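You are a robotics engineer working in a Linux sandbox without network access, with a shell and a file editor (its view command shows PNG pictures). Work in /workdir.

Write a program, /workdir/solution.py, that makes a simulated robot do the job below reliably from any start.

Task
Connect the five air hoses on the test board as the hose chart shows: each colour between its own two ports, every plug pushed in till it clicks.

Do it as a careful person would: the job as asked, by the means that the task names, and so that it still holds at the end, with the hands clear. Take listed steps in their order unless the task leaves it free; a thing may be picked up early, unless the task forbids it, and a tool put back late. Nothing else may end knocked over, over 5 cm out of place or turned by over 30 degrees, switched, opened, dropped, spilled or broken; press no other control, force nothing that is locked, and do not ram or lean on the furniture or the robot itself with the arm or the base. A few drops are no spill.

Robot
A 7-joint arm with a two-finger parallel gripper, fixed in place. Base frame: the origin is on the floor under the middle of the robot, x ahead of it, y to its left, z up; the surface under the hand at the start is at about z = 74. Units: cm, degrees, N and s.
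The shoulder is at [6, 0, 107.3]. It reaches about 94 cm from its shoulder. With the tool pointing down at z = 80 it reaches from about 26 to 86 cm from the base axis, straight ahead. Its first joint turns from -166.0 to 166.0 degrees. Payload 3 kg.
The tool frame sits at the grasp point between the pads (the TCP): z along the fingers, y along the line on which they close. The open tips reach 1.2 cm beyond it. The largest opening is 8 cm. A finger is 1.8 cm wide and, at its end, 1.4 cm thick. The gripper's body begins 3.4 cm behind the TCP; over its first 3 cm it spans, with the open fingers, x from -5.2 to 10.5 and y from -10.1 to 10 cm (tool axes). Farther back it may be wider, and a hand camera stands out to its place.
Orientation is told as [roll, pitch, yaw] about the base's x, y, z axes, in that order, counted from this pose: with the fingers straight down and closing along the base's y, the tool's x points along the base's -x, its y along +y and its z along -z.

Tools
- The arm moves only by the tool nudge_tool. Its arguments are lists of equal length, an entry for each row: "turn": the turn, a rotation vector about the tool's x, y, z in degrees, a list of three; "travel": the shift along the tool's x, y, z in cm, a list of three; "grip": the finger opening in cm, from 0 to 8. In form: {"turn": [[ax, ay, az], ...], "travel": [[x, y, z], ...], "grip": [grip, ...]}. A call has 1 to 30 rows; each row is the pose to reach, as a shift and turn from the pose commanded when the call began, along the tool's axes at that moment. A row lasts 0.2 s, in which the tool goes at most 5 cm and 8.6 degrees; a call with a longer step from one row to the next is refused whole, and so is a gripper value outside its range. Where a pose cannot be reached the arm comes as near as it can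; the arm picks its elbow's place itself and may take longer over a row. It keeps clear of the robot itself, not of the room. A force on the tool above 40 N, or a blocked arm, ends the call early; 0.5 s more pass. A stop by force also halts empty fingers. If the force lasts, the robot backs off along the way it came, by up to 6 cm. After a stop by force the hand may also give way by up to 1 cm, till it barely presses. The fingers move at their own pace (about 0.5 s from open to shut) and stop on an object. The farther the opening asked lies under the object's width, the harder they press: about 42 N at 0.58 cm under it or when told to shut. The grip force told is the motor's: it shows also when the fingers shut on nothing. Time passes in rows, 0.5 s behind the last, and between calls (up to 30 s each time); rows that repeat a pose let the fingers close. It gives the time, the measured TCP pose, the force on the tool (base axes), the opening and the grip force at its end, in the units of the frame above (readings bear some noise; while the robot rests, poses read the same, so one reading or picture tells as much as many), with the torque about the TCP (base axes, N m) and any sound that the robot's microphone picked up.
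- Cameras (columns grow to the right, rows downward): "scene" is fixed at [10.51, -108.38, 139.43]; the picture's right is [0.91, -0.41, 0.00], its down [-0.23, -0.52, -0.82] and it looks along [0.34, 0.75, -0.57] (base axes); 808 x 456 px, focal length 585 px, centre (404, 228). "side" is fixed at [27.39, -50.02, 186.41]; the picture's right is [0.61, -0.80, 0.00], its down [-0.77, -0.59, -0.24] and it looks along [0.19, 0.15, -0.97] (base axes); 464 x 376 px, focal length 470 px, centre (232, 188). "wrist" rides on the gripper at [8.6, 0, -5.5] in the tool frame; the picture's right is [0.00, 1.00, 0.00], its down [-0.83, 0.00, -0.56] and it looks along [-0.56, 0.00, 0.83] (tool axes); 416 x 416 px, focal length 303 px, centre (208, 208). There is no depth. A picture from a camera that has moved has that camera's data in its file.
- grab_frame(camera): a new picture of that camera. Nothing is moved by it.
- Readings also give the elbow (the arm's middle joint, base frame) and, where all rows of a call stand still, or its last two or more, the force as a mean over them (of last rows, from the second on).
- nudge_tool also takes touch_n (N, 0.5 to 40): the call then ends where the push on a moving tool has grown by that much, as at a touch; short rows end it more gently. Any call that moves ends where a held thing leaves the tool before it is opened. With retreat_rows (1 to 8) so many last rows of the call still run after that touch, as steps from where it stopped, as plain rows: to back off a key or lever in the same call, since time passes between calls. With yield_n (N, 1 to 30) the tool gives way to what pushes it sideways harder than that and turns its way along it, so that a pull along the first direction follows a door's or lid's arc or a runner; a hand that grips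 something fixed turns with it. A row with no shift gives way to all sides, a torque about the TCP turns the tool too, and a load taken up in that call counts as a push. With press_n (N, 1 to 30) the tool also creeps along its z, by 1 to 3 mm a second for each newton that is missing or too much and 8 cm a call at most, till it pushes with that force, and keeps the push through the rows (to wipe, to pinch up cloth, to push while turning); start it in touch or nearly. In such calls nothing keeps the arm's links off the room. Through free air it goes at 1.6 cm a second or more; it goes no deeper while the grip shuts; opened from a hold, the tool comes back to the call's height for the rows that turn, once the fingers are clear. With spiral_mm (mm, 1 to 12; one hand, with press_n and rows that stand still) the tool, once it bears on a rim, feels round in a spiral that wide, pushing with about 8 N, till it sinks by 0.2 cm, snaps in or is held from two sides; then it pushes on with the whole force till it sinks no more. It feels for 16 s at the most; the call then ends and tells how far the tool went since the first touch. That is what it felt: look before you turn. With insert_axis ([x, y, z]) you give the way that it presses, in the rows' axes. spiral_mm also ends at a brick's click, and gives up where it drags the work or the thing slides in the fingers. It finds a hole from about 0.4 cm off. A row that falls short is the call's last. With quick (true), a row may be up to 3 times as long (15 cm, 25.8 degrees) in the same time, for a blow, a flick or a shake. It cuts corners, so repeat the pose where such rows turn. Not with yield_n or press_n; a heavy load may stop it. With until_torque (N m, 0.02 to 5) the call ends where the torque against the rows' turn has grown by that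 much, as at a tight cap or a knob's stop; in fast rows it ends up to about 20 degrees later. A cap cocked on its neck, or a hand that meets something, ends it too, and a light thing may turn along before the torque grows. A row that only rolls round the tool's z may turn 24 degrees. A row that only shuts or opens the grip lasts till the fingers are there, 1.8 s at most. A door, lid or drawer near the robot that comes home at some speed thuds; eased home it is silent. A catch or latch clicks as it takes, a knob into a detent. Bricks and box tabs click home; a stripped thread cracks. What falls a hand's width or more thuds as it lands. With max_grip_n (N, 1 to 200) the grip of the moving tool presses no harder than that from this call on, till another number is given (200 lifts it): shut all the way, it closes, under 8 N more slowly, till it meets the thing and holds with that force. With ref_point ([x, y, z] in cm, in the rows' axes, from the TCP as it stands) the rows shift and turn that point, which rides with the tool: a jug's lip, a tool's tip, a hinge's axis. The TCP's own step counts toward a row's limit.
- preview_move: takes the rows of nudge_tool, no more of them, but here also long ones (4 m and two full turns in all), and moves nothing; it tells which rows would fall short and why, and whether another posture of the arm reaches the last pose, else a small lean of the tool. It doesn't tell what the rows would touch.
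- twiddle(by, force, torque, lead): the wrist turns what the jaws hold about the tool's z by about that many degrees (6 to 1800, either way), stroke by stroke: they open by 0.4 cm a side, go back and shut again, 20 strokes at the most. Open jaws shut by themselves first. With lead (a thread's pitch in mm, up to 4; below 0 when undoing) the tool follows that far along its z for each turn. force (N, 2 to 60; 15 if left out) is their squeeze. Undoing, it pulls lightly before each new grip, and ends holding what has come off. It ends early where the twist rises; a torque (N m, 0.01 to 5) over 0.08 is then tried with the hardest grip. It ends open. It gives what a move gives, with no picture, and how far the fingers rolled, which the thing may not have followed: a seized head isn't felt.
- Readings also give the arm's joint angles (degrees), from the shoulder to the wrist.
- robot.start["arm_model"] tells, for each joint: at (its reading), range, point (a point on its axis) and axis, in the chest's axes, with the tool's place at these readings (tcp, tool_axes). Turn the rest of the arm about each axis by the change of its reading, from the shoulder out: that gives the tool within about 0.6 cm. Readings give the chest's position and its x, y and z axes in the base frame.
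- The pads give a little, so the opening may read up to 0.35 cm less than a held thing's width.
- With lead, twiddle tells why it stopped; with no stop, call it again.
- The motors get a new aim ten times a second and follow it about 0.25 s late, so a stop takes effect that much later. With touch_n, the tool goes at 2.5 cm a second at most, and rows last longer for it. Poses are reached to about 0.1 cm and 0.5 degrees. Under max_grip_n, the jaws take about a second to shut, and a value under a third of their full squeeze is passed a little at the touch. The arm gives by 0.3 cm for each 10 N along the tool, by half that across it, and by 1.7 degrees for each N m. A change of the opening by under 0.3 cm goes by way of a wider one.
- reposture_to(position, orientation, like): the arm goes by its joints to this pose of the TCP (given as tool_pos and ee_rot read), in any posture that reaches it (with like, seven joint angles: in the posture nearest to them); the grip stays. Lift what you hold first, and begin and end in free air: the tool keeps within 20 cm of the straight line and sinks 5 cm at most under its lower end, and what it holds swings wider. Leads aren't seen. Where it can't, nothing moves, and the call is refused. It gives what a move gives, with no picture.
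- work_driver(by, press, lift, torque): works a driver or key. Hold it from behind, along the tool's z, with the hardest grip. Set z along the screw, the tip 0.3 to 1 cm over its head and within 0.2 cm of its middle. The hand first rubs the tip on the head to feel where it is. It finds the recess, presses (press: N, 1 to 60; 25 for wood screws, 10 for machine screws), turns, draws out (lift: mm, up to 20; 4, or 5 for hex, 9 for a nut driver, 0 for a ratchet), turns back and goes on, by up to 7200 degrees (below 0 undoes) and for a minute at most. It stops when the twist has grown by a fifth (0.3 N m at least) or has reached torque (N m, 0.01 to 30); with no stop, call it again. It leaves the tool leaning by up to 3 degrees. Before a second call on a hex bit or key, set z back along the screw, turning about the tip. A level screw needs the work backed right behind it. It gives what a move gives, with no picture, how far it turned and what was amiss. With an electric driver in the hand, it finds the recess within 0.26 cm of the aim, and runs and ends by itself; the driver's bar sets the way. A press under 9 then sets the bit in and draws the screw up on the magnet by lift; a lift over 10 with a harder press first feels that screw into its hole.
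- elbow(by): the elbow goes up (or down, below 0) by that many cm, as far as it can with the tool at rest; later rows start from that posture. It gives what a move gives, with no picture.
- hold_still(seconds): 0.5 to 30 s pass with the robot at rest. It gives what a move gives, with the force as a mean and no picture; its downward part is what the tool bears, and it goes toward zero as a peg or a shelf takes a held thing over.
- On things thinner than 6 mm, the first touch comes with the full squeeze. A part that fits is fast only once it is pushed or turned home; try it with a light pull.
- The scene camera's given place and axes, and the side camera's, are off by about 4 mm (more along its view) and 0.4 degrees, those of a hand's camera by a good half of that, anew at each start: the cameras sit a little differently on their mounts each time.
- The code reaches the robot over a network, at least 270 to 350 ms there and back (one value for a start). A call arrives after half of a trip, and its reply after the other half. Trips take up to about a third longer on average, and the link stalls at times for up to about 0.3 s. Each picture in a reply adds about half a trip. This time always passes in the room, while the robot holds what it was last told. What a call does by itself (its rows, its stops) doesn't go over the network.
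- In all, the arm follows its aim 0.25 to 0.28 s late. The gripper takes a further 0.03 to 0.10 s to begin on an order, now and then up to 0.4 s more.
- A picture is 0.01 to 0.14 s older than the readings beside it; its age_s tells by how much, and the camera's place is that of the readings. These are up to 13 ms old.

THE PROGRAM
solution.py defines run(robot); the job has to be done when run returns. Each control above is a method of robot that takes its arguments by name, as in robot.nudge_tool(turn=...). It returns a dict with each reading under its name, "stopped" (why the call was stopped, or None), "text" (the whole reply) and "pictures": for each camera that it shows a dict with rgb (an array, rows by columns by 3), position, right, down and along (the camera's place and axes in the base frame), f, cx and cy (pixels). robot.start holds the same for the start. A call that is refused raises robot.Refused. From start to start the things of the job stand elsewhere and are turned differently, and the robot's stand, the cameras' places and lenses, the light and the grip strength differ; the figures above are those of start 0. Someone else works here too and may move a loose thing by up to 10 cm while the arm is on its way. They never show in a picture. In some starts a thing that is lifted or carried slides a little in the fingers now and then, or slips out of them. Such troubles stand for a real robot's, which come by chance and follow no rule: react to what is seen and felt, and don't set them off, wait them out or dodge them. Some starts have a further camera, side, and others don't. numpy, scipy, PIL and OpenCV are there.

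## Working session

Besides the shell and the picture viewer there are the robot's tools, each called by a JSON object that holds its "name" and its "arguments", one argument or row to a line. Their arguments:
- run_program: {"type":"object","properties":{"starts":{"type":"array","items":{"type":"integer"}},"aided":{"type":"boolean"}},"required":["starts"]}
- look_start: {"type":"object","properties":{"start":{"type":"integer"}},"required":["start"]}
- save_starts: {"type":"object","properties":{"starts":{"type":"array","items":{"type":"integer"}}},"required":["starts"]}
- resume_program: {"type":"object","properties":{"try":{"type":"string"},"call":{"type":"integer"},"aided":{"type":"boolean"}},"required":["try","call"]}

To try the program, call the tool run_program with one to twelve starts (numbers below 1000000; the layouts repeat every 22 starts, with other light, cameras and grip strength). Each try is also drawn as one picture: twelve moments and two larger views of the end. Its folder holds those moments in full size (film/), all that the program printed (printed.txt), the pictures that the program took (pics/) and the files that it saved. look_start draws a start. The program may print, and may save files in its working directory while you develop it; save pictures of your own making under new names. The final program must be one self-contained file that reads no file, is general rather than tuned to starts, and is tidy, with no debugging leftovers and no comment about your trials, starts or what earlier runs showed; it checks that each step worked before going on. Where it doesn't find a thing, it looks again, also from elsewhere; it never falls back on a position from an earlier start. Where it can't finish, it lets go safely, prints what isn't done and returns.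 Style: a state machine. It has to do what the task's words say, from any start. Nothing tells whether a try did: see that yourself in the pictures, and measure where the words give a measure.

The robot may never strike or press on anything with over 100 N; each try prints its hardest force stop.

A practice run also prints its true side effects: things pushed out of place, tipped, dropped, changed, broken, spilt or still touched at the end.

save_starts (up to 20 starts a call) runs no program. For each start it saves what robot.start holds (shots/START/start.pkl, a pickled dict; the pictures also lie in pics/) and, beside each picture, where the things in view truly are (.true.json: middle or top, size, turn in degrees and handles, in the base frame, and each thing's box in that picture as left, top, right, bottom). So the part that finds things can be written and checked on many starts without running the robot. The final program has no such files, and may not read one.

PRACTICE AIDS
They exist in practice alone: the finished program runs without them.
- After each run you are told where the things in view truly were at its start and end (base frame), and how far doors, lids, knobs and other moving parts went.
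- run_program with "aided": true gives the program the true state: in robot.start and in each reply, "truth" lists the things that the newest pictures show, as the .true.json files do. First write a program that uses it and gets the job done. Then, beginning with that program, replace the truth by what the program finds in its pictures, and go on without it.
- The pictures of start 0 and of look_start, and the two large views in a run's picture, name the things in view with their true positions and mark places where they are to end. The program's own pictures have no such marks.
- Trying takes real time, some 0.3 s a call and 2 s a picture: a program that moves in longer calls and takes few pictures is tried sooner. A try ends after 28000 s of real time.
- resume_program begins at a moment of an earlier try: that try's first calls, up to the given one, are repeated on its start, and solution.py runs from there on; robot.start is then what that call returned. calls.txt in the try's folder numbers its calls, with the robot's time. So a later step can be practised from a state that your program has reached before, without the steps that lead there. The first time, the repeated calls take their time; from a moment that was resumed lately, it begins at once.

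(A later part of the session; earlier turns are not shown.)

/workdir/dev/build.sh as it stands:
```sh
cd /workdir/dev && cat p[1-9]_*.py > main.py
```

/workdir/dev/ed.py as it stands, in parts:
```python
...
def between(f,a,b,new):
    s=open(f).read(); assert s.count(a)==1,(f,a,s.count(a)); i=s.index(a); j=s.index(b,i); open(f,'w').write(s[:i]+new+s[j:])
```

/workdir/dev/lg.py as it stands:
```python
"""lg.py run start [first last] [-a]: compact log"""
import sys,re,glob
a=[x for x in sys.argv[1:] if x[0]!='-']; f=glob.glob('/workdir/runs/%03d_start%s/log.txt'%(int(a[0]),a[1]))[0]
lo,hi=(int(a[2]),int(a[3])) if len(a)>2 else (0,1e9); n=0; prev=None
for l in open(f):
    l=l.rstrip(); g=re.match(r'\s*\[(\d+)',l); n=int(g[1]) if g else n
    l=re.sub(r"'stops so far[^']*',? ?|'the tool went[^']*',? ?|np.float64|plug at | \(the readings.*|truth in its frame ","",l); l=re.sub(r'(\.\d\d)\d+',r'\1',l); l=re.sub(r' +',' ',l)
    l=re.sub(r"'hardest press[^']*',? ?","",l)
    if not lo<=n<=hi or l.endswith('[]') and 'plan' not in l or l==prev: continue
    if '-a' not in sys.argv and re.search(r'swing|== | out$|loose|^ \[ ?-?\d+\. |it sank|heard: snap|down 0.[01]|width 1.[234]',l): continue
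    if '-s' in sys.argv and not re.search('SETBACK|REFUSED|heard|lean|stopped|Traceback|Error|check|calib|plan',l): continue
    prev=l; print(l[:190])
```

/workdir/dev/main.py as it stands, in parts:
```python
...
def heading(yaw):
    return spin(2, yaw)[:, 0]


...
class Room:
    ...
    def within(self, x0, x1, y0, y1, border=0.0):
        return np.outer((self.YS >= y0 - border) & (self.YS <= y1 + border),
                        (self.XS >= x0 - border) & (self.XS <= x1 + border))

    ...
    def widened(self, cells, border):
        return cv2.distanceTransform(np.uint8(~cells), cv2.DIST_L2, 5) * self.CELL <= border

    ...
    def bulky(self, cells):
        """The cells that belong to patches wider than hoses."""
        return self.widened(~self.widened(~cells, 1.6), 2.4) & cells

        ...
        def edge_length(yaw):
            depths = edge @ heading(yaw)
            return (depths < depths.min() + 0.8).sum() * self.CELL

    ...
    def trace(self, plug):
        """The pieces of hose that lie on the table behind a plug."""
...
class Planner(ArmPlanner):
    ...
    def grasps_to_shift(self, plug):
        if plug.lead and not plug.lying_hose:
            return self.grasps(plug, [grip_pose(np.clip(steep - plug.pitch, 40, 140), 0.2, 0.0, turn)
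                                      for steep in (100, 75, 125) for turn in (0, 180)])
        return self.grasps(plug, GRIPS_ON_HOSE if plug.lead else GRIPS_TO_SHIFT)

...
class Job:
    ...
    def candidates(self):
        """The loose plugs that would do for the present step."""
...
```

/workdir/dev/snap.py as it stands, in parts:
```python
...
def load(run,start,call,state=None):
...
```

```bash
cd /workdir/dev; export OMP_NUM_THREADS=1; python lg.py 42 1219 130 260 | cut -c1-220 | head -40; cat > /tmp/a.py <<'E'
import snap,main,numpy as np
from main import *
for call in (71,122):
    J=snap.load(42,1219,call+10 if False else call,None); print(J.at)
import pickle,zlib,glob
f=open(glob.glob('/workdir/runs/042_start1219/snap.pkl')[0],'rb')
while True:
    try: n,name,z=pickle.load(f)
    except EOFError: break
    if n<260: print(n,name,end='; ')
E
PYTHONPATH=. python /tmp/a.py
```

```text
[137] plan ['green [27.2 30. 0.6]', 'green [23.3 -4.4 0.6]'] None []
[158] plan ['green [27.2 30. 0.6]', 'green [23.3 -4.3 0.6]'] ('green hose at [24. 8.6 0.2]', (5.1), (18.33)) ['green [12. 40. 0.6]']
[163] close [23.93 8.64 0.25] -99.7 0.0 0.95 13.0 True
[163] grasp 18.33 0.0 0 90.0 [0. 0. 1.1] [-0.8 -0.6 -0. ] 4.7
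[167] width 0.34 42.6
[187] plan ['green [21.6 38.8 0.6]', 'green [10.8 6.9 0.9]'] ('green [21.6 38.8 0.6]', (-0.5), (1.66)) []
[194] close [21.62 38.82 0.65] 56.3 0.0 0.97 0.0 True
[194] grasp 1.66 0.0 0 42.0 [-0.45 0. 0.96] [ 0. -1. 0.] 3.2
[199] held 0.14 -0.03 1.34
[201] lay green [ -7.6 -36.4 0.9] -89.48
[204] held 0.08 -0.3 1.35
[206] pushed [0.16 0.11 1.16] aside 0.16 tip 0.10 tail -0.11 True [-0.7 -0.1 6.8] 539.7
[210] stands [0.04 0. 1.19] 0.97
[222] plan ['blue [19.1 11. 0.6]', 'blue [17.5 45.5 0.6]'] ('blue [17.5 45.5 0.6]', (-7.6), (1.66)) []
[228] close [17.63 45.57 0.65] 92.7 0.0 0.93 0.0 True
[228] grasp 1.66 0.0 0 42.0 [-0.45 0. 0.96] [ 0. -1. 0.] 3.2
[232] held 0.12 0.03 1.35
[234] lay blue [14.9 26.8 0.8] 16.59
[237] held 0.1 0.15 1.35
[239] pushed [ 0.07 -0.01 1.21] aside 0.00 tip 0.10 tail 0.08 True [ 1.5 -0. 4.9] 652.2
[243] stands [0. 0. 1.06] 0.95
[251] plan ['blue [17.3 26.3 0.6]'] ('blue [17.3 26.3 0.6]', (-4.7), (5.0)) []
[256] close [17.31 26.33 0.93] 18.7 14.6 0.95 0.0 True
[256] grasp 1.66 0.0 0 42.0 [-0.45 0. 0.96] [ 0. -1. 0.] 3.2
[260] held 0.02 0.38 1.38Traceback (most recent call last):
  File "/tmp/a.py", line 1, in <module>
    import snap,main,numpy as np
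  File "/workdir/dev/main.py", line 11, in <module>
    import cv2
ModuleNotFoundError: No module named 'cv2'
```

```bash
cd /workdir/dev; export OMP_NUM_THREADS=1; echo $PYTHONPATH; PYTHONPATH=.:$PYTHONPATH python /tmp/a.py; cat p5_room.py
```

```text
(62, 'find_plug')
(113, 'find_plug')
0 find_board; 26 next_step; 26 find_plug; 35 inspect; 40 take; 44 carry; 48 push; 56 let_go; 62 next_step; 62 find_plug; 108 find_hose; 109 withdraw; 113 next_step; 113 find_plug; 158 inspect; 163 take; 167 carry; 168 put_aside; 174 withdraw; 178 next_step; 178 find_plug; 187 inspect; 194 take; 199 carry; 203 push; 206 let_go; 212 next_step; 212 find_plug; 222 inspect; 228 take; 232 carry; 236 push; 239 let_go; 245 next_step; 245 find_plug; 251 inspect; 256 take; # ------------------------------------------------- what the hand must not hit

ARM_RADIUS = 6.2


def box_points(xs, ys, zs, spacing=1.0):
    """Points all over the faces of a box."""
    marks = [np.linspace(low, high, int(np.ceil((high - low) / spacing)) + 1)
             for low, high in (xs, ys, zs)]
    points = box_corners(*marks)
    return points[((points == points.min(0)) | (points == points.max(0))).any(1)]


def hand_points():
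    """Points on the hand and the wrist, without the fingers, in the tool's frame."""
    camera = Pose(np.array([9.5, 0.0, -6.8]), CAMERA_IN_TOOL.axes)
    barrel = [radius * heading(angle) + UP * z for angle in range(0, 360, 20)
              for radius, z in ((4.5, -10.5), (4.5, -13), (5, -16), (5.5, -20), (5.5, -26))]
    return np.vstack([
        box_points((-2.1, 2.1), (-10.1, 10.1), (-9.0, -3.4), 1.1),
        box_points((-3.2, 3.2), (-5.0, 5.0), (-10.0, -5.5), 1.3),
        box_points((-5.2, -2.1), (-2.5, 2.5), (-9.0, -4.6), 1.3),
        box_points((3.2, 8.5), (-0.6, 0.6), (-10.5, -7.5), 1.2),
        camera.apply(box_points(*[(-1.2, 1.2)] * 3, 0.8)),
        box_points((-2.5, 2.5), (-8.8, 8.8), (-13.5, -11.0), 2.5), barrel])


def finger_points(opening):
    """Points on the fingers, in the tool's frame."""
    points = box_points((-0.9, 0.9), (0.0, 1.4), (-3.4, 1.2), 0.6)
    points[:, 1] = opening / 2 + points[:, 1] * (1 + ramp(points[:, 2], -0.9, -3.4))
    return np.vstack([points, points * [1, -1, 1]])


class Room:
    """Maps of the table top: how high things stand, and where hoses lie."""

    CELL = 0.25
    XS, YS = np.arange(-32, 64, CELL), np.arange(-68, 68, CELL)
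    GROUND = level_grid(XS, YS, 0.2)
    HAND = hand_points()

    def __init__(self):
        x, y = self.GROUND[..., 0], self.GROUND[..., 1]
        self.board = PLATE[2] * self.within(-PLATE[0], PLATE[0], -PLATE[1], PLATE[1], 0.15)
        for *sides, height in BLOCKS:
            self.board = np.maximum(self.board, height * self.within(*sides, 0.5))
        for top in PORTS.values():
            self.board = np.maximum(self.board, top[2] * self.around(top, PORT_RADIUS + 0.1))
        for top in BUTTONS:
            self.board = np.maximum(self.board, (top[2] + 0.3) * self.around(top, 1.2))
        self.beyond = (x > 22) | (abs(y) > 58)
        self.bare = np.zeros(x.shape, bool)  # where the table has been seen
        self.covered = np.zeros(x.shape, bool)  # where only something else has
        self.tall = np.zeros(x.shape, bool)
        self.ceiling = np.full(x.shape, CHART_HEIGHT)  # of the tall things
        self.supply = np.zeros(x.shape, bool)  # the black supply hose
        self.hoses = {colour: np.zeros(x.shape, bool) for colour in HOSE_COLOURS}
        self.set_standing([])

    def within(self, x0, x1, y0, y1, border=0.0):
        return np.outer((self.YS >= y0 - border) & (self.YS <= y1 + border),
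                        (self.XS >= x0 - border) & (self.XS <= x1 + border))

    def around(self, place, radius):
        return np.hypot(self.XS - place[0], self.YS[:, None] - place[1]) <= radius

    def widened(self, cells, border):
        return cv2.distanceTransform(np.uint8(~cells), cv2.DIST_L2, 5) * self.CELL <= border

    def at(self, grid, points):
        cells = np.rint((np.asarray(points)[..., :2] - [self.XS[0], self.YS[0]]) / self.CELL)
        cells = np.clip(cells.astype(int), 0, [len(self.XS) - 1, len(self.YS) - 1])
        return grid[cells[..., 1], cells[..., 0]]

    def set_standing(self, ports):
        """Takes in which ports hold a plug, and works out the heights that go with that."""
        self.standing = list(ports)
        self.hanging = {step.colour for step in STEPS  # the hoses with just one end plugged in
                        if step.port in ports and step.partner not in ports}
        self.heights = np.maximum(self.board, self.ceiling * self.widened(self.tall, 1.0))
        self.heights = np.maximum(self.heights, 0.9 * self.widened(self.supply, 0.3))
        hoses, loops = np.zeros((2,) + self.board.shape)
        for step in STEPS:
            if step.port in ports:
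                top, other = PORTS[step.port], PORTS[step.partner]
                ferrule = top[2] + SEATED_HEIGHT + FERRULE + 0.3
                self.heights = np.maximum(self.heights, ferrule * self.around(top, 1.3))
                hoses = np.maximum(hoses, STUB_HEIGHT * self.around(top, 2.0))
                loops = np.maximum(loops, LOOP_HEIGHT * self.around(top, 12.0))
                if step.partner in ports:
                    arch = self.around(0.7 * top + 0.3 * other, 3.5)
                    hoses = np.maximum(hoses, (STUB_HEIGHT + 2) * arch)
        self.arm_floor = self.ball_floor(np.maximum(self.heights, hoses), ARM_RADIUS)
        self.travel_heights = np.maximum(self.ball_floor(self.heights, 4.0), loops + 3)

    def ball_floor(self, heights, radius):
        """How low the middle of a ball can sink at each place."""
        cells = round(1 / self.CELL)
        coarse = ndimage.maximum_filter(heights, cells)[cells // 2::cells, cells // 2::cells]
        squares = (np.mgrid[-8:9, -8:9] ** 2).sum(0)
        ball = np.sqrt(np.maximum(radius ** 2 - squares, 0))
        return np.kron(ndimage.grey_dilation(coarse, footprint=ball > 0, structure=ball),
                       np.ones((cells, cells)))

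    def bulky(self, cells):
        """The cells that belong to patches wider than hoses."""
        return self.widened(~self.widened(~cells, 1.6), 2.4) & cells

    def take_in(self, sightings):
        """Marks the chart and other tall things: there, no sighting shows the table."""
        bare, covered = np.zeros_like(self.bare), np.zeros_like(self.bare)
        for sighting in sightings:
            seen = sighting.view.sample(sighting.open, self.GROUND) > 0.9
            table = sighting.view.sample(sighting.maps["table"], self.GROUND) > 0.5
            bare |= seen & table
            covered |= self.bulky(seen & ~table)
        self.bare = bare | (self.bare & ~covered)
        self.covered = (self.covered | covered) & ~self.bare
        black = [sighting.view.sample(sighting.maps["black"] * sighting.open, self.GROUND) > 0.5
                 for sighting in sightings]
        supply = np.any(black + [self.supply], 0) & ~self.bare & self.within(-6, 22, 22, 56)
        labels, _ = ndimage.label(self.widened(supply, 0.3))
        self.supply = supply & (np.bincount(labels.ravel())[labels] * self.CELL ** 2 > 8)
        self.tall = (self.bulky(~self.bare) & self.beyond
                     | self.bulky(self.covered) & ~self.within(-32, 22, -48, 48)
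                     & self.within(-12, 64, -68, 68))
        labels, count = ndimage.label(self.bulky(self.covered & self.within(22, 64, -48, 48)))
        if count:
            self.mark_chart(labels == np.bincount(labels[labels > 0]).argmax())
        self.set_standing(self.standing)

    def mark_chart(self, cells):
        """Marks the chart, whose face leans back from the long edge that is nearest the board."""
        hull = cv2.convexHull(np.argwhere(cells)[:, ::-1].astype(np.int32))
        chart = cv2.fillConvexPoly(np.zeros(cells.shape, np.uint8), hull, 1) > 0
        self.tall |= chart
        edge = self.GROUND[cells & self.widened(~cells, 0.3)]

        def edge_length(yaw):
            depths = edge @ heading(yaw)
            return (depths < depths.min() + 0.8).sum() * self.CELL

        yaw = max(range(-35, 36), key=edge_length)
        depth = self.GROUND @ heading(yaw) - (edge @ heading(yaw)).min()
        sloped = self.widened(chart, 2.0) & (edge_length(yaw) > 25)
        self.ceiling = np.where(sloped, np.clip(CHART_SLOPE * (depth + 1), 0, CHART_HEIGHT),
                                CHART_HEIGHT)

    def blank_out(self, sighting):
        """Hides the seated plugs in a sighting, and the tall things: the chart shows hoses too."""
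        view, (height, width) = sighting.view, sighting.open.shape
        pixels = level_grid(np.arange(width) - view.middle[0], np.arange(height) - view.middle[1],
                            view.focal)
        rays = pixels / view.focal @ view.camera.axes.T
        ground = view.camera.place + rays * view.camera.place[2] / np.maximum(-rays[..., 2:], 0.05)
        sighting.open *= self.at(self.widened(~self.tall, 1.0), ground)
        for port in self.standing:
            plug = PORTS[port] + box_corners((-0.7, 0.7), (-0.7, 0.7), (0.0, 2.6))
            if (view.camera.inverse().apply(plug)[:, 2] > 1).all():
                sighting.hide(view.project(plug), 2)

    def note_hoses(self, sightings):
        """Marks where hoses lie, as far as the sightings show the table top."""
        for colour in HOSE_COLOURS:
            shown, seen = np.zeros((2,) + self.bare.shape)
            for sighting in sightings:
                visible = sighting.view.sample(sighting.open, self.GROUND) > 0.9
                shown += visible & (sighting.view.sample(sighting.maps[colour], self.GROUND) > 0.3)
                seen += visible
            self.hoses[colour] = np.where(seen > 0, shown > 0.55 * seen, self.hoses[colour])

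    def hose_near(self, guess):
        """The piece of hose that lies about as guessed, or None."""
        points = self.GROUND[self.hoses[guess.colour] & self.around(guess.place, 1.9)]
        if len(points) < 10:
            return None
        middle = points.mean(0)
        _, spread, axes = np.linalg.svd((points - middle) / np.sqrt(len(points)), False)
        along = axes[0] * np.sign(axes[0] @ guess.axis)
        if spread[0] < 0.6 or spread[1] > 0.3 or along @ guess.axis < 0.75:
            return None
        place = middle + along * ((guess.place - middle) @ along)
        return replace(guess, place=at_height(place, HOSE_RADIUS), yaw=bearing(along), pitch=0.0)

    def trace(self, plug):
        """The pieces of hose that lie on the table behind a plug."""
        pieces, last = [], plug
        for lead in np.arange(4.0, HOSE_LENGTH + 1, 1.5):
            gap = lead - last.lead
            guess = replace(last, place=last.place - gap * heading(last.yaw), pitch=0.0, lead=lead)
            piece = self.hose_near(guess) if gap < 7.5 else None
            if piece:
                pieces.append(piece)
                last = piece
        return pieces

    def clearance(self, path, opening, heights=None):
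        """The least height of the hand and of its fingers over anything, along a path."""
        heights = self.heights if heights is None else heights
        gaps = []
        for points, spare in ((self.HAND, 0.4), (finger_points(opening), 0.0)):
            points = np.array([pose.apply(points) for pose in path])
            gaps.append((points[..., 2] - self.at(heights, points)).min() - spare)
        return min(gaps)

    def arches(self, loose):
        """The cells over which hoses hang from their ports down to their loose plugs."""
        cells = np.zeros(self.bare.shape, np.uint8)
        for step, plug in product(STEPS, loose):
            if (plug.colour == step.colour and step.port in self.standing
                    and step.partner not in self.standing):
                ends = np.array([PORTS[step.port], plug.place - 6 * heading(plug.yaw), plug.place])
                corners = np.rint((ends - self.GROUND[0, 0])[:, :2] / self.CELL).astype(np.int32)
                cv2.polylines(cells, [corners], False, 1, round(3.0 / self.CELL))
        return cells

    def clutter(self, plug, others):
        """Heights of the loose plugs, and of the hoses, around a plug or a piece of hose."""
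        offset = self.GROUND - plug.place
        own = ((abs(offset @ heading(plug.yaw + 90)) < 1.15)
               & (abs(offset @ heading(plug.yaw)) < 4.5))
        hoses = 2 * HOSE_RADIUS * self.supply
        for colour, cells in self.hoses.items():
            hangs = colour != plug.colour and colour in self.hanging
            hoses = np.maximum(hoses, (3.0 if hangs else 2 * HOSE_RADIUS)
                               * (cells & ~own if colour == plug.colour else cells))
        if plug.lying_hose:
            hoses = np.maximum(hoses, 3.0 * self.arches(others))
        plugs = np.zeros(own.shape, bool)
        for other in others:
            if other.colour != plug.colour or np.linalg.norm(other.place - plug.place) > 1.1:
                for along in (-0.7, 0.0, 0.7):
                    plugs |= self.around(other.place + along * other.axis, 0.85)
        return 1.3 * plugs, hoses

    def arm_clearance(self, bulges):
        """The least height of the arm over anything, from the balls that cover it."""
        return (bulges[..., 2] - self.at(self.arm_floor, bulges)).min(-1)
```

```bash
cd /workdir/dev; export OMP_NUM_THREADS=1; cat > /tmp/a.py <<'E'
import snap,main,numpy as np,cv2
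from main import *
ims=[]
for call,state in ((108,'find_hose'),(158,'inspect')):
    J=snap.load(42,1219,call,state); print(J.at); P,R=J.planner,J.room
    plugs=J.candidates()
    for p in plugs:
        tr=R.trace(p); print(p,p.yaw,len(tr),[ (q.lead,q.place[:2].round(1).tolist()) for q in tr][:30:3])
        print(' plug grasps',len(P.grasps_to_shift(p)),[ (q.lead,len(P.grasps_to_shift(q))) for q in tr])
    im=np.zeros(R.heights.shape+(3,),np.uint8); im[:]=np.clip(R.heights*8,0,255)[...,None]
    im[R.hoses['green']]=(0,255,0); im[R.hoses['blue']]=(255,0,0);im[R.hoses['red']]=(0,0,255);im[R.hoses['yellow']]=(0,255,255)
    ims.append(cv2.resize(im[::-1],None,fx=1.5,fy=1.5,interpolation=cv2.INTER_NEAREST))
cv2.imwrite('/workdir/v/a.png',np.hstack(ims))
E
PYTHONPATH=.:$PYTHONPATH python /tmp/a.py; ls ../runs/042_start1219 ../runs/042_start1219/film
```

```text
(108, 'find_hose')
green plug at [27.2 30.   0.6] 82.1397358544728 19 [(np.float64(4.0), [26.9, 26.0]), (np.float64(8.5), [26.9, 21.5]), (np.float64(13.0), [26.2, 17.1]), (np.float64(17.5), [25.5, 12.7]), (np.float64(22.0), [23.9, 8.5]), (np.float64(26.5), [24.0, 4.1]), (np.float64(31.0), [24.0, -0.4])]
 plug grasps 2 [(np.float64(4.0), 0), (np.float64(5.5), 0), (np.float64(7.0), 0), (np.float64(8.5), 0), (np.float64(10.0), 0), (np.float64(11.5), 0), (np.float64(13.0), 0), (np.float64(14.5), 0), (np.float64(16.0), 0), (np.float64(17.5), 0), (np.float64(19.0), 0), (np.float64(20.5), 0), (np.float64(22.0), 0), (np.float64(23.5), 0), (np.float64(25.0), 0), (np.float64(26.5), 0), (np.float64(28.0), 0), (np.float64(29.5), 0), (np.float64(31.0), 0)]
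green plug at [23.3 -4.3  0.6] -94.40378085202457 19 [(np.float64(4.0), [24.0, -0.3]), (np.float64(8.5), [24.0, 4.2]), (np.float64(13.0), [23.9, 8.6]), (np.float64(17.5), [25.5, 12.8]), (np.float64(22.0), [26.2, 17.2]), (np.float64(26.5), [26.9, 21.6]), (np.float64(31.0), [26.9, 26.1])]
 plug grasps 0 [(np.float64(4.0), 0), (np.float64(5.5), 0), (np.float64(7.0), 0), (np.float64(8.5), 0), (np.float64(10.0), 0), (np.float64(11.5), 0), (np.float64(13.0), 0), (np.float64(14.5), 0), (np.float64(16.0), 0), (np.float64(17.5), 0), (np.float64(19.0), 0), (np.float64(20.5), 0), (np.float64(22.0), 0), (np.float64(23.5), 0), (np.float64(25.0), 0), (np.float64(26.5), 0), (np.float64(28.0), 0), (np.float64(29.5), 0), (np.float64(31.0), 0)]
(158, 'inspect')
green plug at [27.2 30.   0.6] 82.29669652231155 19 [(np.float64(4.0), [26.9, 26.0]), (np.float64(8.5), [26.9, 21.5]), (np.float64(13.0), [26.2, 17.1]), (np.float64(17.5), [25.5, 12.7]), (np.float64(22.0), [24.0, 8.5]), (np.float64(26.5), [24.0, 4.0]), (np.float64(31.0), [24.0, -0.5])]
 plug grasps 3 [(np.float64(4.0), 0), (np.float64(5.5), 0), (np.float64(7.0), 0), (np.float64(8.5), 0), (np.float64(10.0), 0), (np.float64(11.5), 0), (np.float64(13.0), 0), (np.float64(14.5), 0), (np.float64(16.0), 0), (np.float64(17.5), 0), (np.float64(19.0), 0), (np.float64(20.5), 0), (np.float64(22.0), 0), (np.float64(23.5), 0), (np.float64(25.0), 0), (np.float64(26.5), 0), (np.float64(28.0), 0), (np.float64(29.5), 0), (np.float64(31.0), 1)]
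green plug at [23.3 -4.3  0.6] -94.76164329814696 19 [(np.float64(4.0), [24.0, -0.3]), (np.float64(8.5), [24.0, 4.2]), (np.float64(13.0), [24.0, 8.6]), (np.float64(17.5), [25.5, 12.8]), (np.float64(22.0), [26.2, 17.2]), (np.float64(26.5), [26.9, 21.7]), (np.float64(31.0), [26.9, 26.1])]
 plug grasps 0 [(np.float64(4.0), 0), (np.float64(5.5), 0), (np.float64(7.0), 0), (np.float64(8.5), 0), (np.float64(10.0), 0), (np.float64(11.5), 0), (np.float64(13.0), 1), (np.float64(14.5), 0), (np.float64(16.0), 0), (np.float64(17.5), 0), (np.float64(19.0), 0), (np.float64(20.5), 0), (np.float64(22.0), 0), (np.float64(23.5), 0), (np.float64(25.0), 0), (np.float64(26.5), 0), (np.float64(28.0), 0), (np.float64(29.5), 0), (np.float64(31.0), 0)]
../runs/042_start1219:
calls.txt
film
film.png
log.txt
pics
printed.txt
rec.pkl
snap.pkl
solution.py

../runs/042_start1219/film:
00_0s.png
01_46s.png
02_113s.png
03_180s.png
04_285s.png
05_458s.png
06_620s.png
07_783s.png
08_975s.png
09_1084s.png
10_1222s.png
11_1333s.png
```

View /workdir/v/a.png

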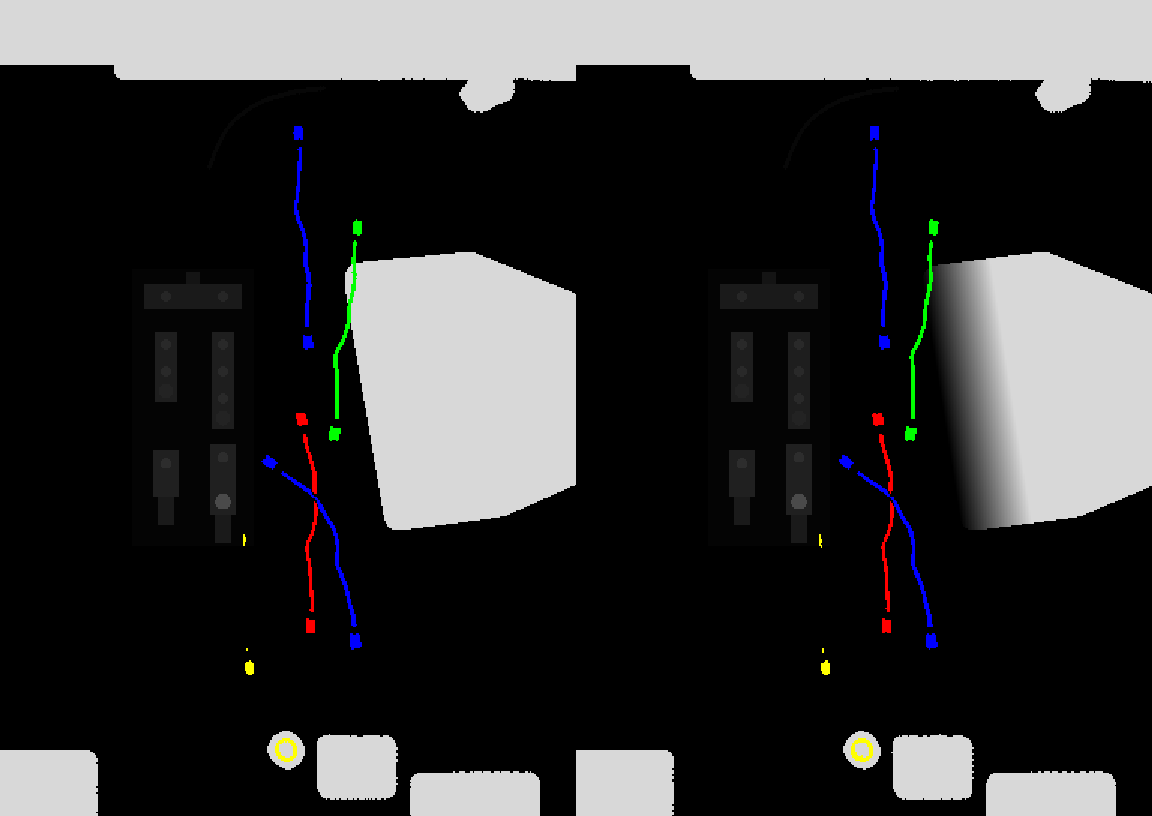

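```bash
cd /workdir/dev; export OMP_NUM_THREADS=1; cat > /tmp/a.py <<'E'
import snap,main,numpy as np,cv2
from main import *
ims=[]
for call,state in ((35,'inspect'),(108,'find_hose'),(158,'inspect')):
    J=snap.load(42,1219,call,state); print(J.at); P,R=J.planner,J.room
    labels,count=ndimage.label(R.bulky(R.covered & R.within(22,64,-48,48)))
    cells=labels==np.bincount(labels[labels>0]).argmax()
    edge=R.GROUND[cells & R.widened(~cells,0.3)]
    def el(yaw):
        d=edge@heading(yaw); return (d<d.min()+0.8).sum()*R.CELL
    y=max(range(-35,36),key=el); print(y,el(y))
    im=np.zeros(R.heights.shape+(3,),np.uint8); im[R.covered]=100; im[cells]=200; im[R.hoses['green']]=(0,255,0)
    im=im[(R.YS>-30)&(R.YS<40)][:,(R.XS>15)&(R.XS<45)]
    ims.append(cv2.resize(im[::-1],None,fx=3,fy=3,interpolation=cv2.INTER_NEAREST))
a=np.hstack(ims); f=cv2.imread('/workdir/runs/042_start1219/film/00_0s.png'); print(f.shape,a.shape)
f=cv2.resize(f,None,fx=a.shape[1]/f.shape[1],fy=a.shape[1]/f.shape[1])
cv2.imwrite('/workdir/v/a.png',np.vstack([a,f]))
E
PYTHONPATH=.:$PYTHONPATH python /tmp/a.py; grep -n "CHART_" main.py | head
```

```text
(35, 'inspect')
10 22.75
(108, 'find_hose')
10 22.75
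(158, 'inspect')
9 29.0
(400, 640, 3) (837, 1071, 3)
65:CHART_HEIGHT, CHART_SLOPE = 27.0, 2.3
930:        self.ceiling = np.full(x.shape, CHART_HEIGHT)  # of the tall things
1021:        self.ceiling = np.where(sloped, np.clip(CHART_SLOPE * (depth + 1), 0, CHART_HEIGHT),
1022:                                CHART_HEIGHT)
```

View /workdir/v/a.png

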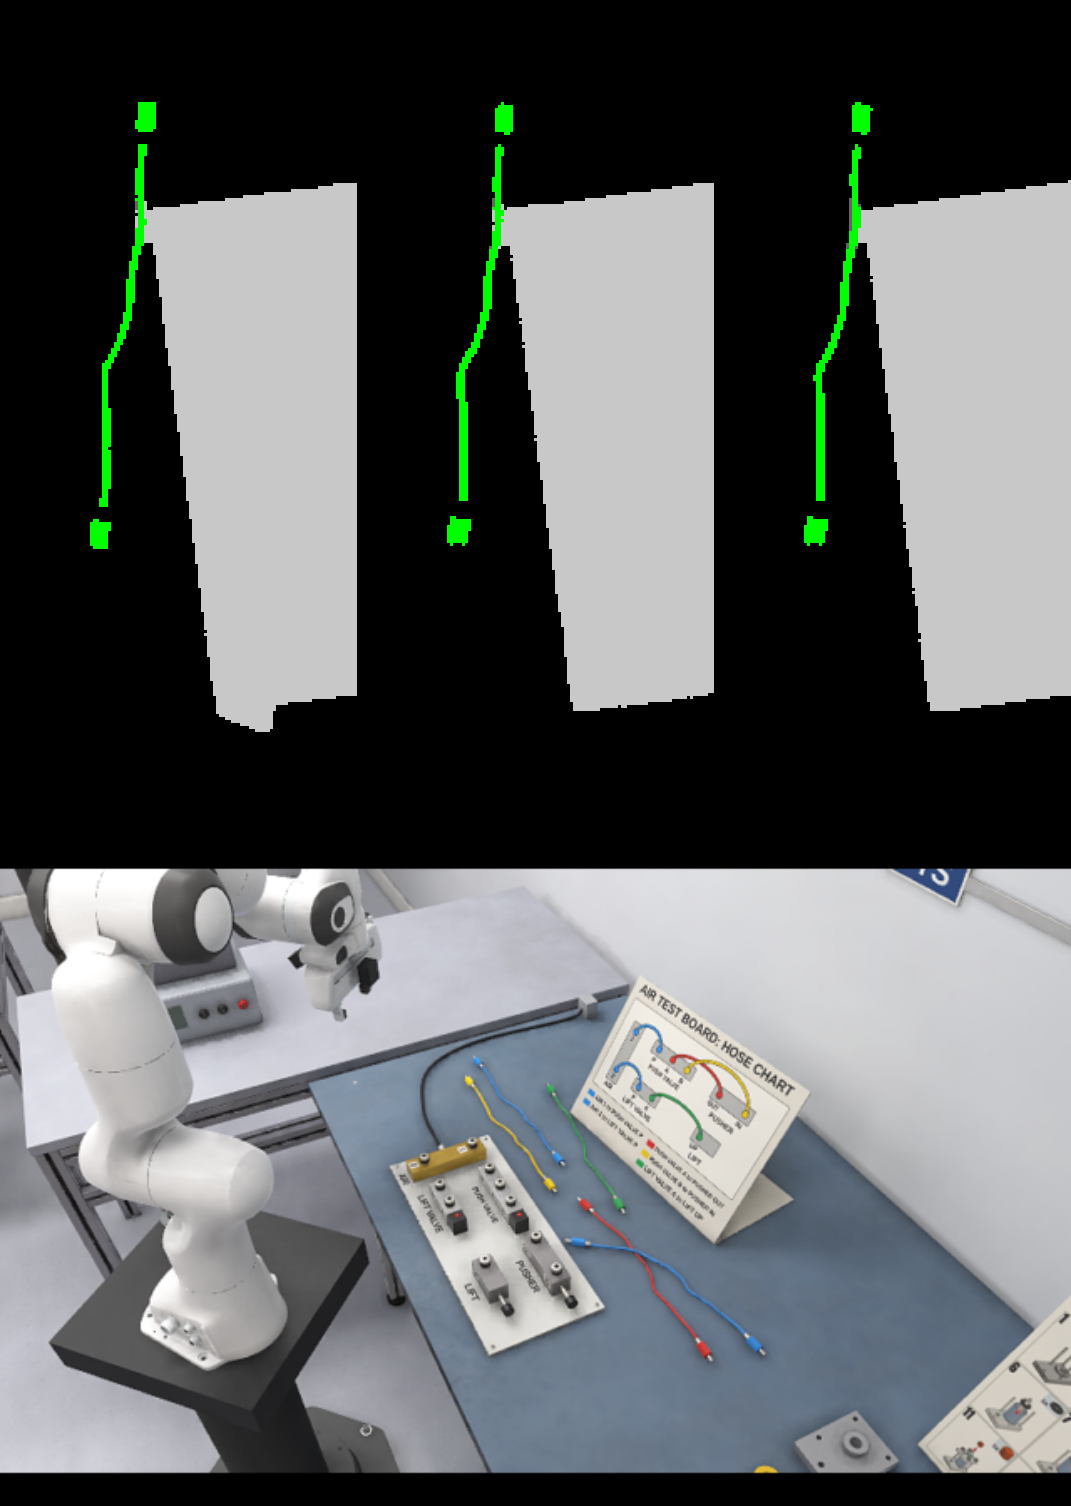

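```bash
cd /workdir/dev; export OMP_NUM_THREADS=1; grep -n -A16 "^def grip_pose" main.py; grep -n -A8 "^def plug_pose" main.py; cat > /tmp/a.py <<'E'
import snap,main,numpy as np,cv2,glob,re
from main import *
for d in sorted(glob.glob('/workdir/runs/0[34]*_start*/snap.pkl')):
    run,start=map(int,re.search(r'(\d+)_start(\d+)',d).groups())
    if run not in (39,40,42): continue
    out=[]
    for call in (30,120,9999):
        J=snap.load(run,start,call); R=J.room
        labels,count=ndimage.label(R.bulky(R.covered & R.within(22,64,-48,48)))
        cells=labels==np.bincount(labels[labels>0]).argmax()
        edge=R.GROUND[cells & R.widened(~cells,0.3)]
        def el(yaw):
            d=edge@heading(yaw); return (d<d.min()+0.8).sum()*R.CELL
        y=max(range(-35,36),key=el); old=(y,round((edge@heading(y)).min(),1),el(y))
        def fit(yaw):
            d=edge@heading(yaw)
            fronts=d.min()+np.arange(0,2.1,0.1)
            n=((d>=fronts[:,None])&(d<fronts[:,None]+0.6)).sum(1)*R.CELL
            return n.max(),yaw,fronts[n.argmax()]
        n,y,f=max(map(fit,range(-35,36)))
        out.append('old %d %.1f %.0f new %d %.1f %.0f'%(*old,y,f,n))
    print(run,start,start%22,' | '.join(out))
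E
PYTHONPATH=.:$PYTHONPATH python /tmp/a.py
```

```text
164:def grip_pose(slant, depth=0.96, along=-0.45, skew=0.0):
165-    """The tool in a plug's frame, with the fingers at slant to the plug's axis."""
166-    return Pose(np.array([along, 0.0, depth]), spin(1, 90.0 + slant) @ spin(2, 180.0 + skew))
167-
168-
169-@dataclass
170-class Seat:
171-    """How a held plug sits: how much farther ahead than aimed at, how much nearer its ends are."""
172-    along: float = 0.0
173-    tip: float = 0.08
174-    tail: float = 0.0
175-
176-    def grip(self, aimed):
177-        pitch = np.degrees(np.arctan2(self.tail - self.tip, TIP + FERRULE))
178-        middle = (self.tip * FERRULE + self.tail * TIP) / (TIP + FERRULE)
179-        return plug_pose([self.along, 0.0, middle], 0.0, pitch).inverse() @ aimed
180-
159:def plug_pose(place, yaw, pitch, roll=0.0):
160-    """A plug's frame: x toward its tip, which dips by pitch; z toward the hand."""
161-    return Pose(np.array(place, float), spin(2, yaw) @ spin(1, pitch) @ spin(0, roll))
162-
163-
164-def grip_pose(slant, depth=0.96, along=-0.45, skew=0.0):
165-    """The tool in a plug's frame, with the fingers at slant to the plug's axis."""
166-    return Pose(np.array([along, 0.0, depth]), spin(1, 90.0 + slant) @ spin(2, 180.0 + skew))
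167-
39 138 6 old -11 27.9 42 new -10 28.2 42 | old -11 27.9 42 new -10 28.1 42 | old -11 28.0 42 new -11 28.0 41
39 139 7 old 6 30.4 42 new 6 30.4 42 | old 6 30.4 43 new 6 30.4 42 | old 6 30.4 42 new 6 30.4 42
39 140 8 old 3 27.1 42 new 3 27.1 42 | old 2 27.0 43 new 3 27.0 42 | old 2 26.9 42 new 3 27.1 42
39 141 9 old 9 29.8 34 new 8 30.1 40 | old 8 30.1 43 new 8 30.1 42 | old 8 30.2 42 new 8 30.2 42
39 142 10 old 2 30.7 43 new 2 30.7 42 | old 2 30.7 44 new 2 30.7 43 | old 2 30.8 43 new 2 30.8 42
39 143 11 old 8 32.1 42 new 8 32.1 42 | old 7 32.2 43 new 8 31.9 42 | old 8 32.1 42 new 8 32.1 42
39 144 12 old 4 33.5 42 new 4 33.5 42 | old 4 33.5 43 new 4 33.5 42 | old 4 33.4 42 new 4 33.4 42
39 145 13 old -13 31.1 42 new -13 31.1 41 | old -13 31.0 42 new -13 31.0 42 | old -13 30.7 41 new -13 30.9 40
39 146 14 old -2 31.6 43 new -2 31.6 42 | old -2 31.7 43 new -2 31.7 42 | old -2 31.6 42 new -1 31.6 42
39 147 15 old -2 27.5 43 new -2 27.5 42 | old -2 27.4 43 new -2 27.4 42 | old -2 27.4 43 new -2 27.4 42
39 148 16 old 5 27.6 43 new 5 27.6 42 | old 5 27.7 43 new 5 27.7 43 | old 5 27.6 42 new 5 27.6 42
39 149 17 old -7 32.3 42 new -7 32.3 42 | old -7 32.3 42 new -7 32.3 42 | old -7 32.3 42 new -7 32.3 42
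40 1100 0 old 16 30.0 42 new 16 30.0 41 | old 16 30.0 41 new 16 30.0 41 | old 16 30.0 41 new 16 30.0 41
40 1102 2 old -17 26.3 14 new -14 28.1 39 | old -17 26.3 16 new -14 28.0 40 | old -14 28.1 42 new -14 28.1 41
40 1105 5 old -12 31.5 42 new -12 31.5 42 | old -12 31.6 42 new -12 31.6 42 | old -12 31.6 42 new -12 31.6 42
40 1107 7 old 6 30.3 42 new 6 30.3 42 | old 6 30.3 42 new 6 30.3 42 | old 6 30.4 42 new 6 30.4 42
40 1108 8 old 2 26.9 42 new 3 27.0 42 | old 2 26.9 43 new 3 27.0 42 | old 3 27.1 43 new 3 27.1 42
40 1110 10 old 2 30.7 43 new 2 30.7 42 | old 2 30.7 43 new 2 30.7 43 | old 2 30.7 43 new 2 30.7 42
40 1111 11 old 7 32.2 42 new 8 32.0 42 | old 8 31.9 43 new 8 31.9 42 | old 7 32.2 42 new 7 32.2 42
40 1113 13 old -13 31.1 42 new -13 31.1 41 | old -13 31.1 42 new -13 31.1 42 | old -13 31.0 42 new -13 31.0 41
40 1116 16 old 5 27.7 42 new 5 27.7 42 | old 5 27.7 43 new 5 27.7 42 | old 5 27.7 42 new 5 27.7 42
40 1122 0 old 16 29.9 41 new 16 29.9 41 | old 16 29.8 41 new 16 29.8 41 | old 16 29.9 42 new 16 29.9 41
40 1129 7 old 6 30.3 42 new 6 30.3 42 | old 6 30.3 42 new 6 30.3 42 | old 6 30.3 43 new 6 30.3 42
40 1138 16 old 5 27.7 43 new 5 27.7 42 | old 5 27.6 43 new 5 27.6 42 | old 5 27.6 43 new 5 27.6 42
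42 1203 15 old -2 27.4 43 new -2 27.4 42 | old -2 27.5 43 new -2 27.5 43 | old -2 27.5 43 new -2 27.5 42
42 1205 17 old -7 32.2 42 new -7 32.2 42 | old -8 31.9 42 new -7 32.2 42 | old -7 32.2 42 new -7 32.2 42
42 1207 19 old 6 29.0 15 new 4 30.1 32 | old 6 29.0 14 new 4 30.1 32 | old 3 30.5 43 new 3 30.5 42
42 1209 21 old 9 26.9 42 new 9 26.9 42 | old 9 26.9 43 new 9 26.9 42 | old 9 27.0 42 new 9 27.0 42
42 1211 1 old -21 32.2 40 new -21 32.2 40 | old -21 32.2 40 new -21 32.2 40 | old -21 32.1 40 new -21 32.1 40
42 1213 3 old -7 30.9 42 new -7 30.9 42 | old -8 30.6 42 new -7 30.8 42 | old -7 30.8 42 new -7 30.8 42
42 1215 5 old -12 31.6 42 new -12 31.6 42 | old -12 31.6 42 new -12 31.6 42 | old -12 31.6 42 new -12 31.6 41
42 1217 7 old 6 30.3 43 new 6 30.3 42 | old 6 30.3 43 new 6 30.3 42 | old 6 30.2 42 new 6 30.2 42
42 1219 9 old 10 29.3 23 new 8 30.1 40 | old 10 29.3 23 new 8 30.1 40 | old 8 30.1 42 new 8 30.1 42
42 1221 11 old 7 32.2 42 new 8 32.0 42 | old 7 32.1 42 new 8 31.9 42 | old 7 32.2 42 new 8 32.0 42
42 153 21 old 9 27.0 42 new 9 27.0 42 | old 9 26.9 43 new 9 26.9 42 | old 9 27.0 42 new 9 27.0 42
42 161 7 old 6 30.4 43 new 6 30.4 42 | old 6 30.3 42 new 6 30.3 42 | old 6 30.3 42 new 6 30.3 42
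```

```bash
cd /workdir/dev; export OMP_NUM_THREADS=1; cat > /tmp/e.py <<'E'
from ed import *
between('p5_room.py','''        def edge_length(yaw):''','''        self.ceiling = np.where(sloped''','''        def front_edge(yaw):  # hoses that touch the chart may stand out from it
            depths = edge @ heading(yaw)
            fronts = depths.min() + np.arange(0, 3.5, 0.1)
            lengths = (abs(depths - fronts[:, None] - 0.3) < 0.3).sum(1) * self.CELL
            return lengths.max(), yaw, fronts[lengths.argmax()]

        length, yaw, front = max(map(front_edge, range(-35, 36)))
        depth = self.GROUND @ heading(yaw) - front
        sloped = self.widened(chart, 2.0) & (length > 25)
''')
E
cat ed.py; PYTHONPATH=.:$PYTHONPATH python /tmp/e.py; sh build.sh; grep -n -A24 "def mark_chart" main.py
```

```text
def sub(f,a,b):
    s=open(f).read(); assert s.count(a)==1,(f,a[:60],s.count(a)); open(f,'w').write(s.replace(a,b))
def between(f,a,b,new):
    s=open(f).read(); assert s.count(a)==1,(f,a,s.count(a)); i=s.index(a); j=s.index(b,i); open(f,'w').write(s[:i]+new+s[j:])
1007:    def mark_chart(self, cells):
1008-        """Marks the chart, whose face leans back from the long edge that is nearest the board."""
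1009-        hull = cv2.convexHull(np.argwhere(cells)[:, ::-1].astype(np.int32))
1010-        chart = cv2.fillConvexPoly(np.zeros(cells.shape, np.uint8), hull, 1) > 0
1011-        self.tall |= chart
1012-        edge = self.GROUND[cells & self.widened(~cells, 0.3)]
1013-
1014-        def front_edge(yaw):  # hoses that touch the chart may stand out from it
1015-            depths = edge @ heading(yaw)
1016-            fronts = depths.min() + np.arange(0, 3.5, 0.1)
1017-            lengths = (abs(depths - fronts[:, None] - 0.3) < 0.3).sum(1) * self.CELL
1018-            return lengths.max(), yaw, fronts[lengths.argmax()]
1019-
1020-        length, yaw, front = max(map(front_edge, range(-35, 36)))
1021-        depth = self.GROUND @ heading(yaw) - front
1022-        sloped = self.widened(chart, 2.0) & (length > 25)
1023-        self.ceiling = np.where(sloped, np.clip(CHART_SLOPE * (depth + 1), 0, CHART_HEIGHT),
1024-                                CHART_HEIGHT)
1025-
1026-    def blank_out(self, sighting):
1027-        """Hides the seated plugs in a sighting, and the tall things: the chart shows hoses too."""
1028-        view, (height, width) = sighting.view, sighting.open.shape
1029-        pixels = level_grid(np.arange(width) - view.middle[0], np.arange(height) - view.middle[1],
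1030-                            view.focal)
1031-        rays = pixels / view.focal @ view.camera.axes.T
```

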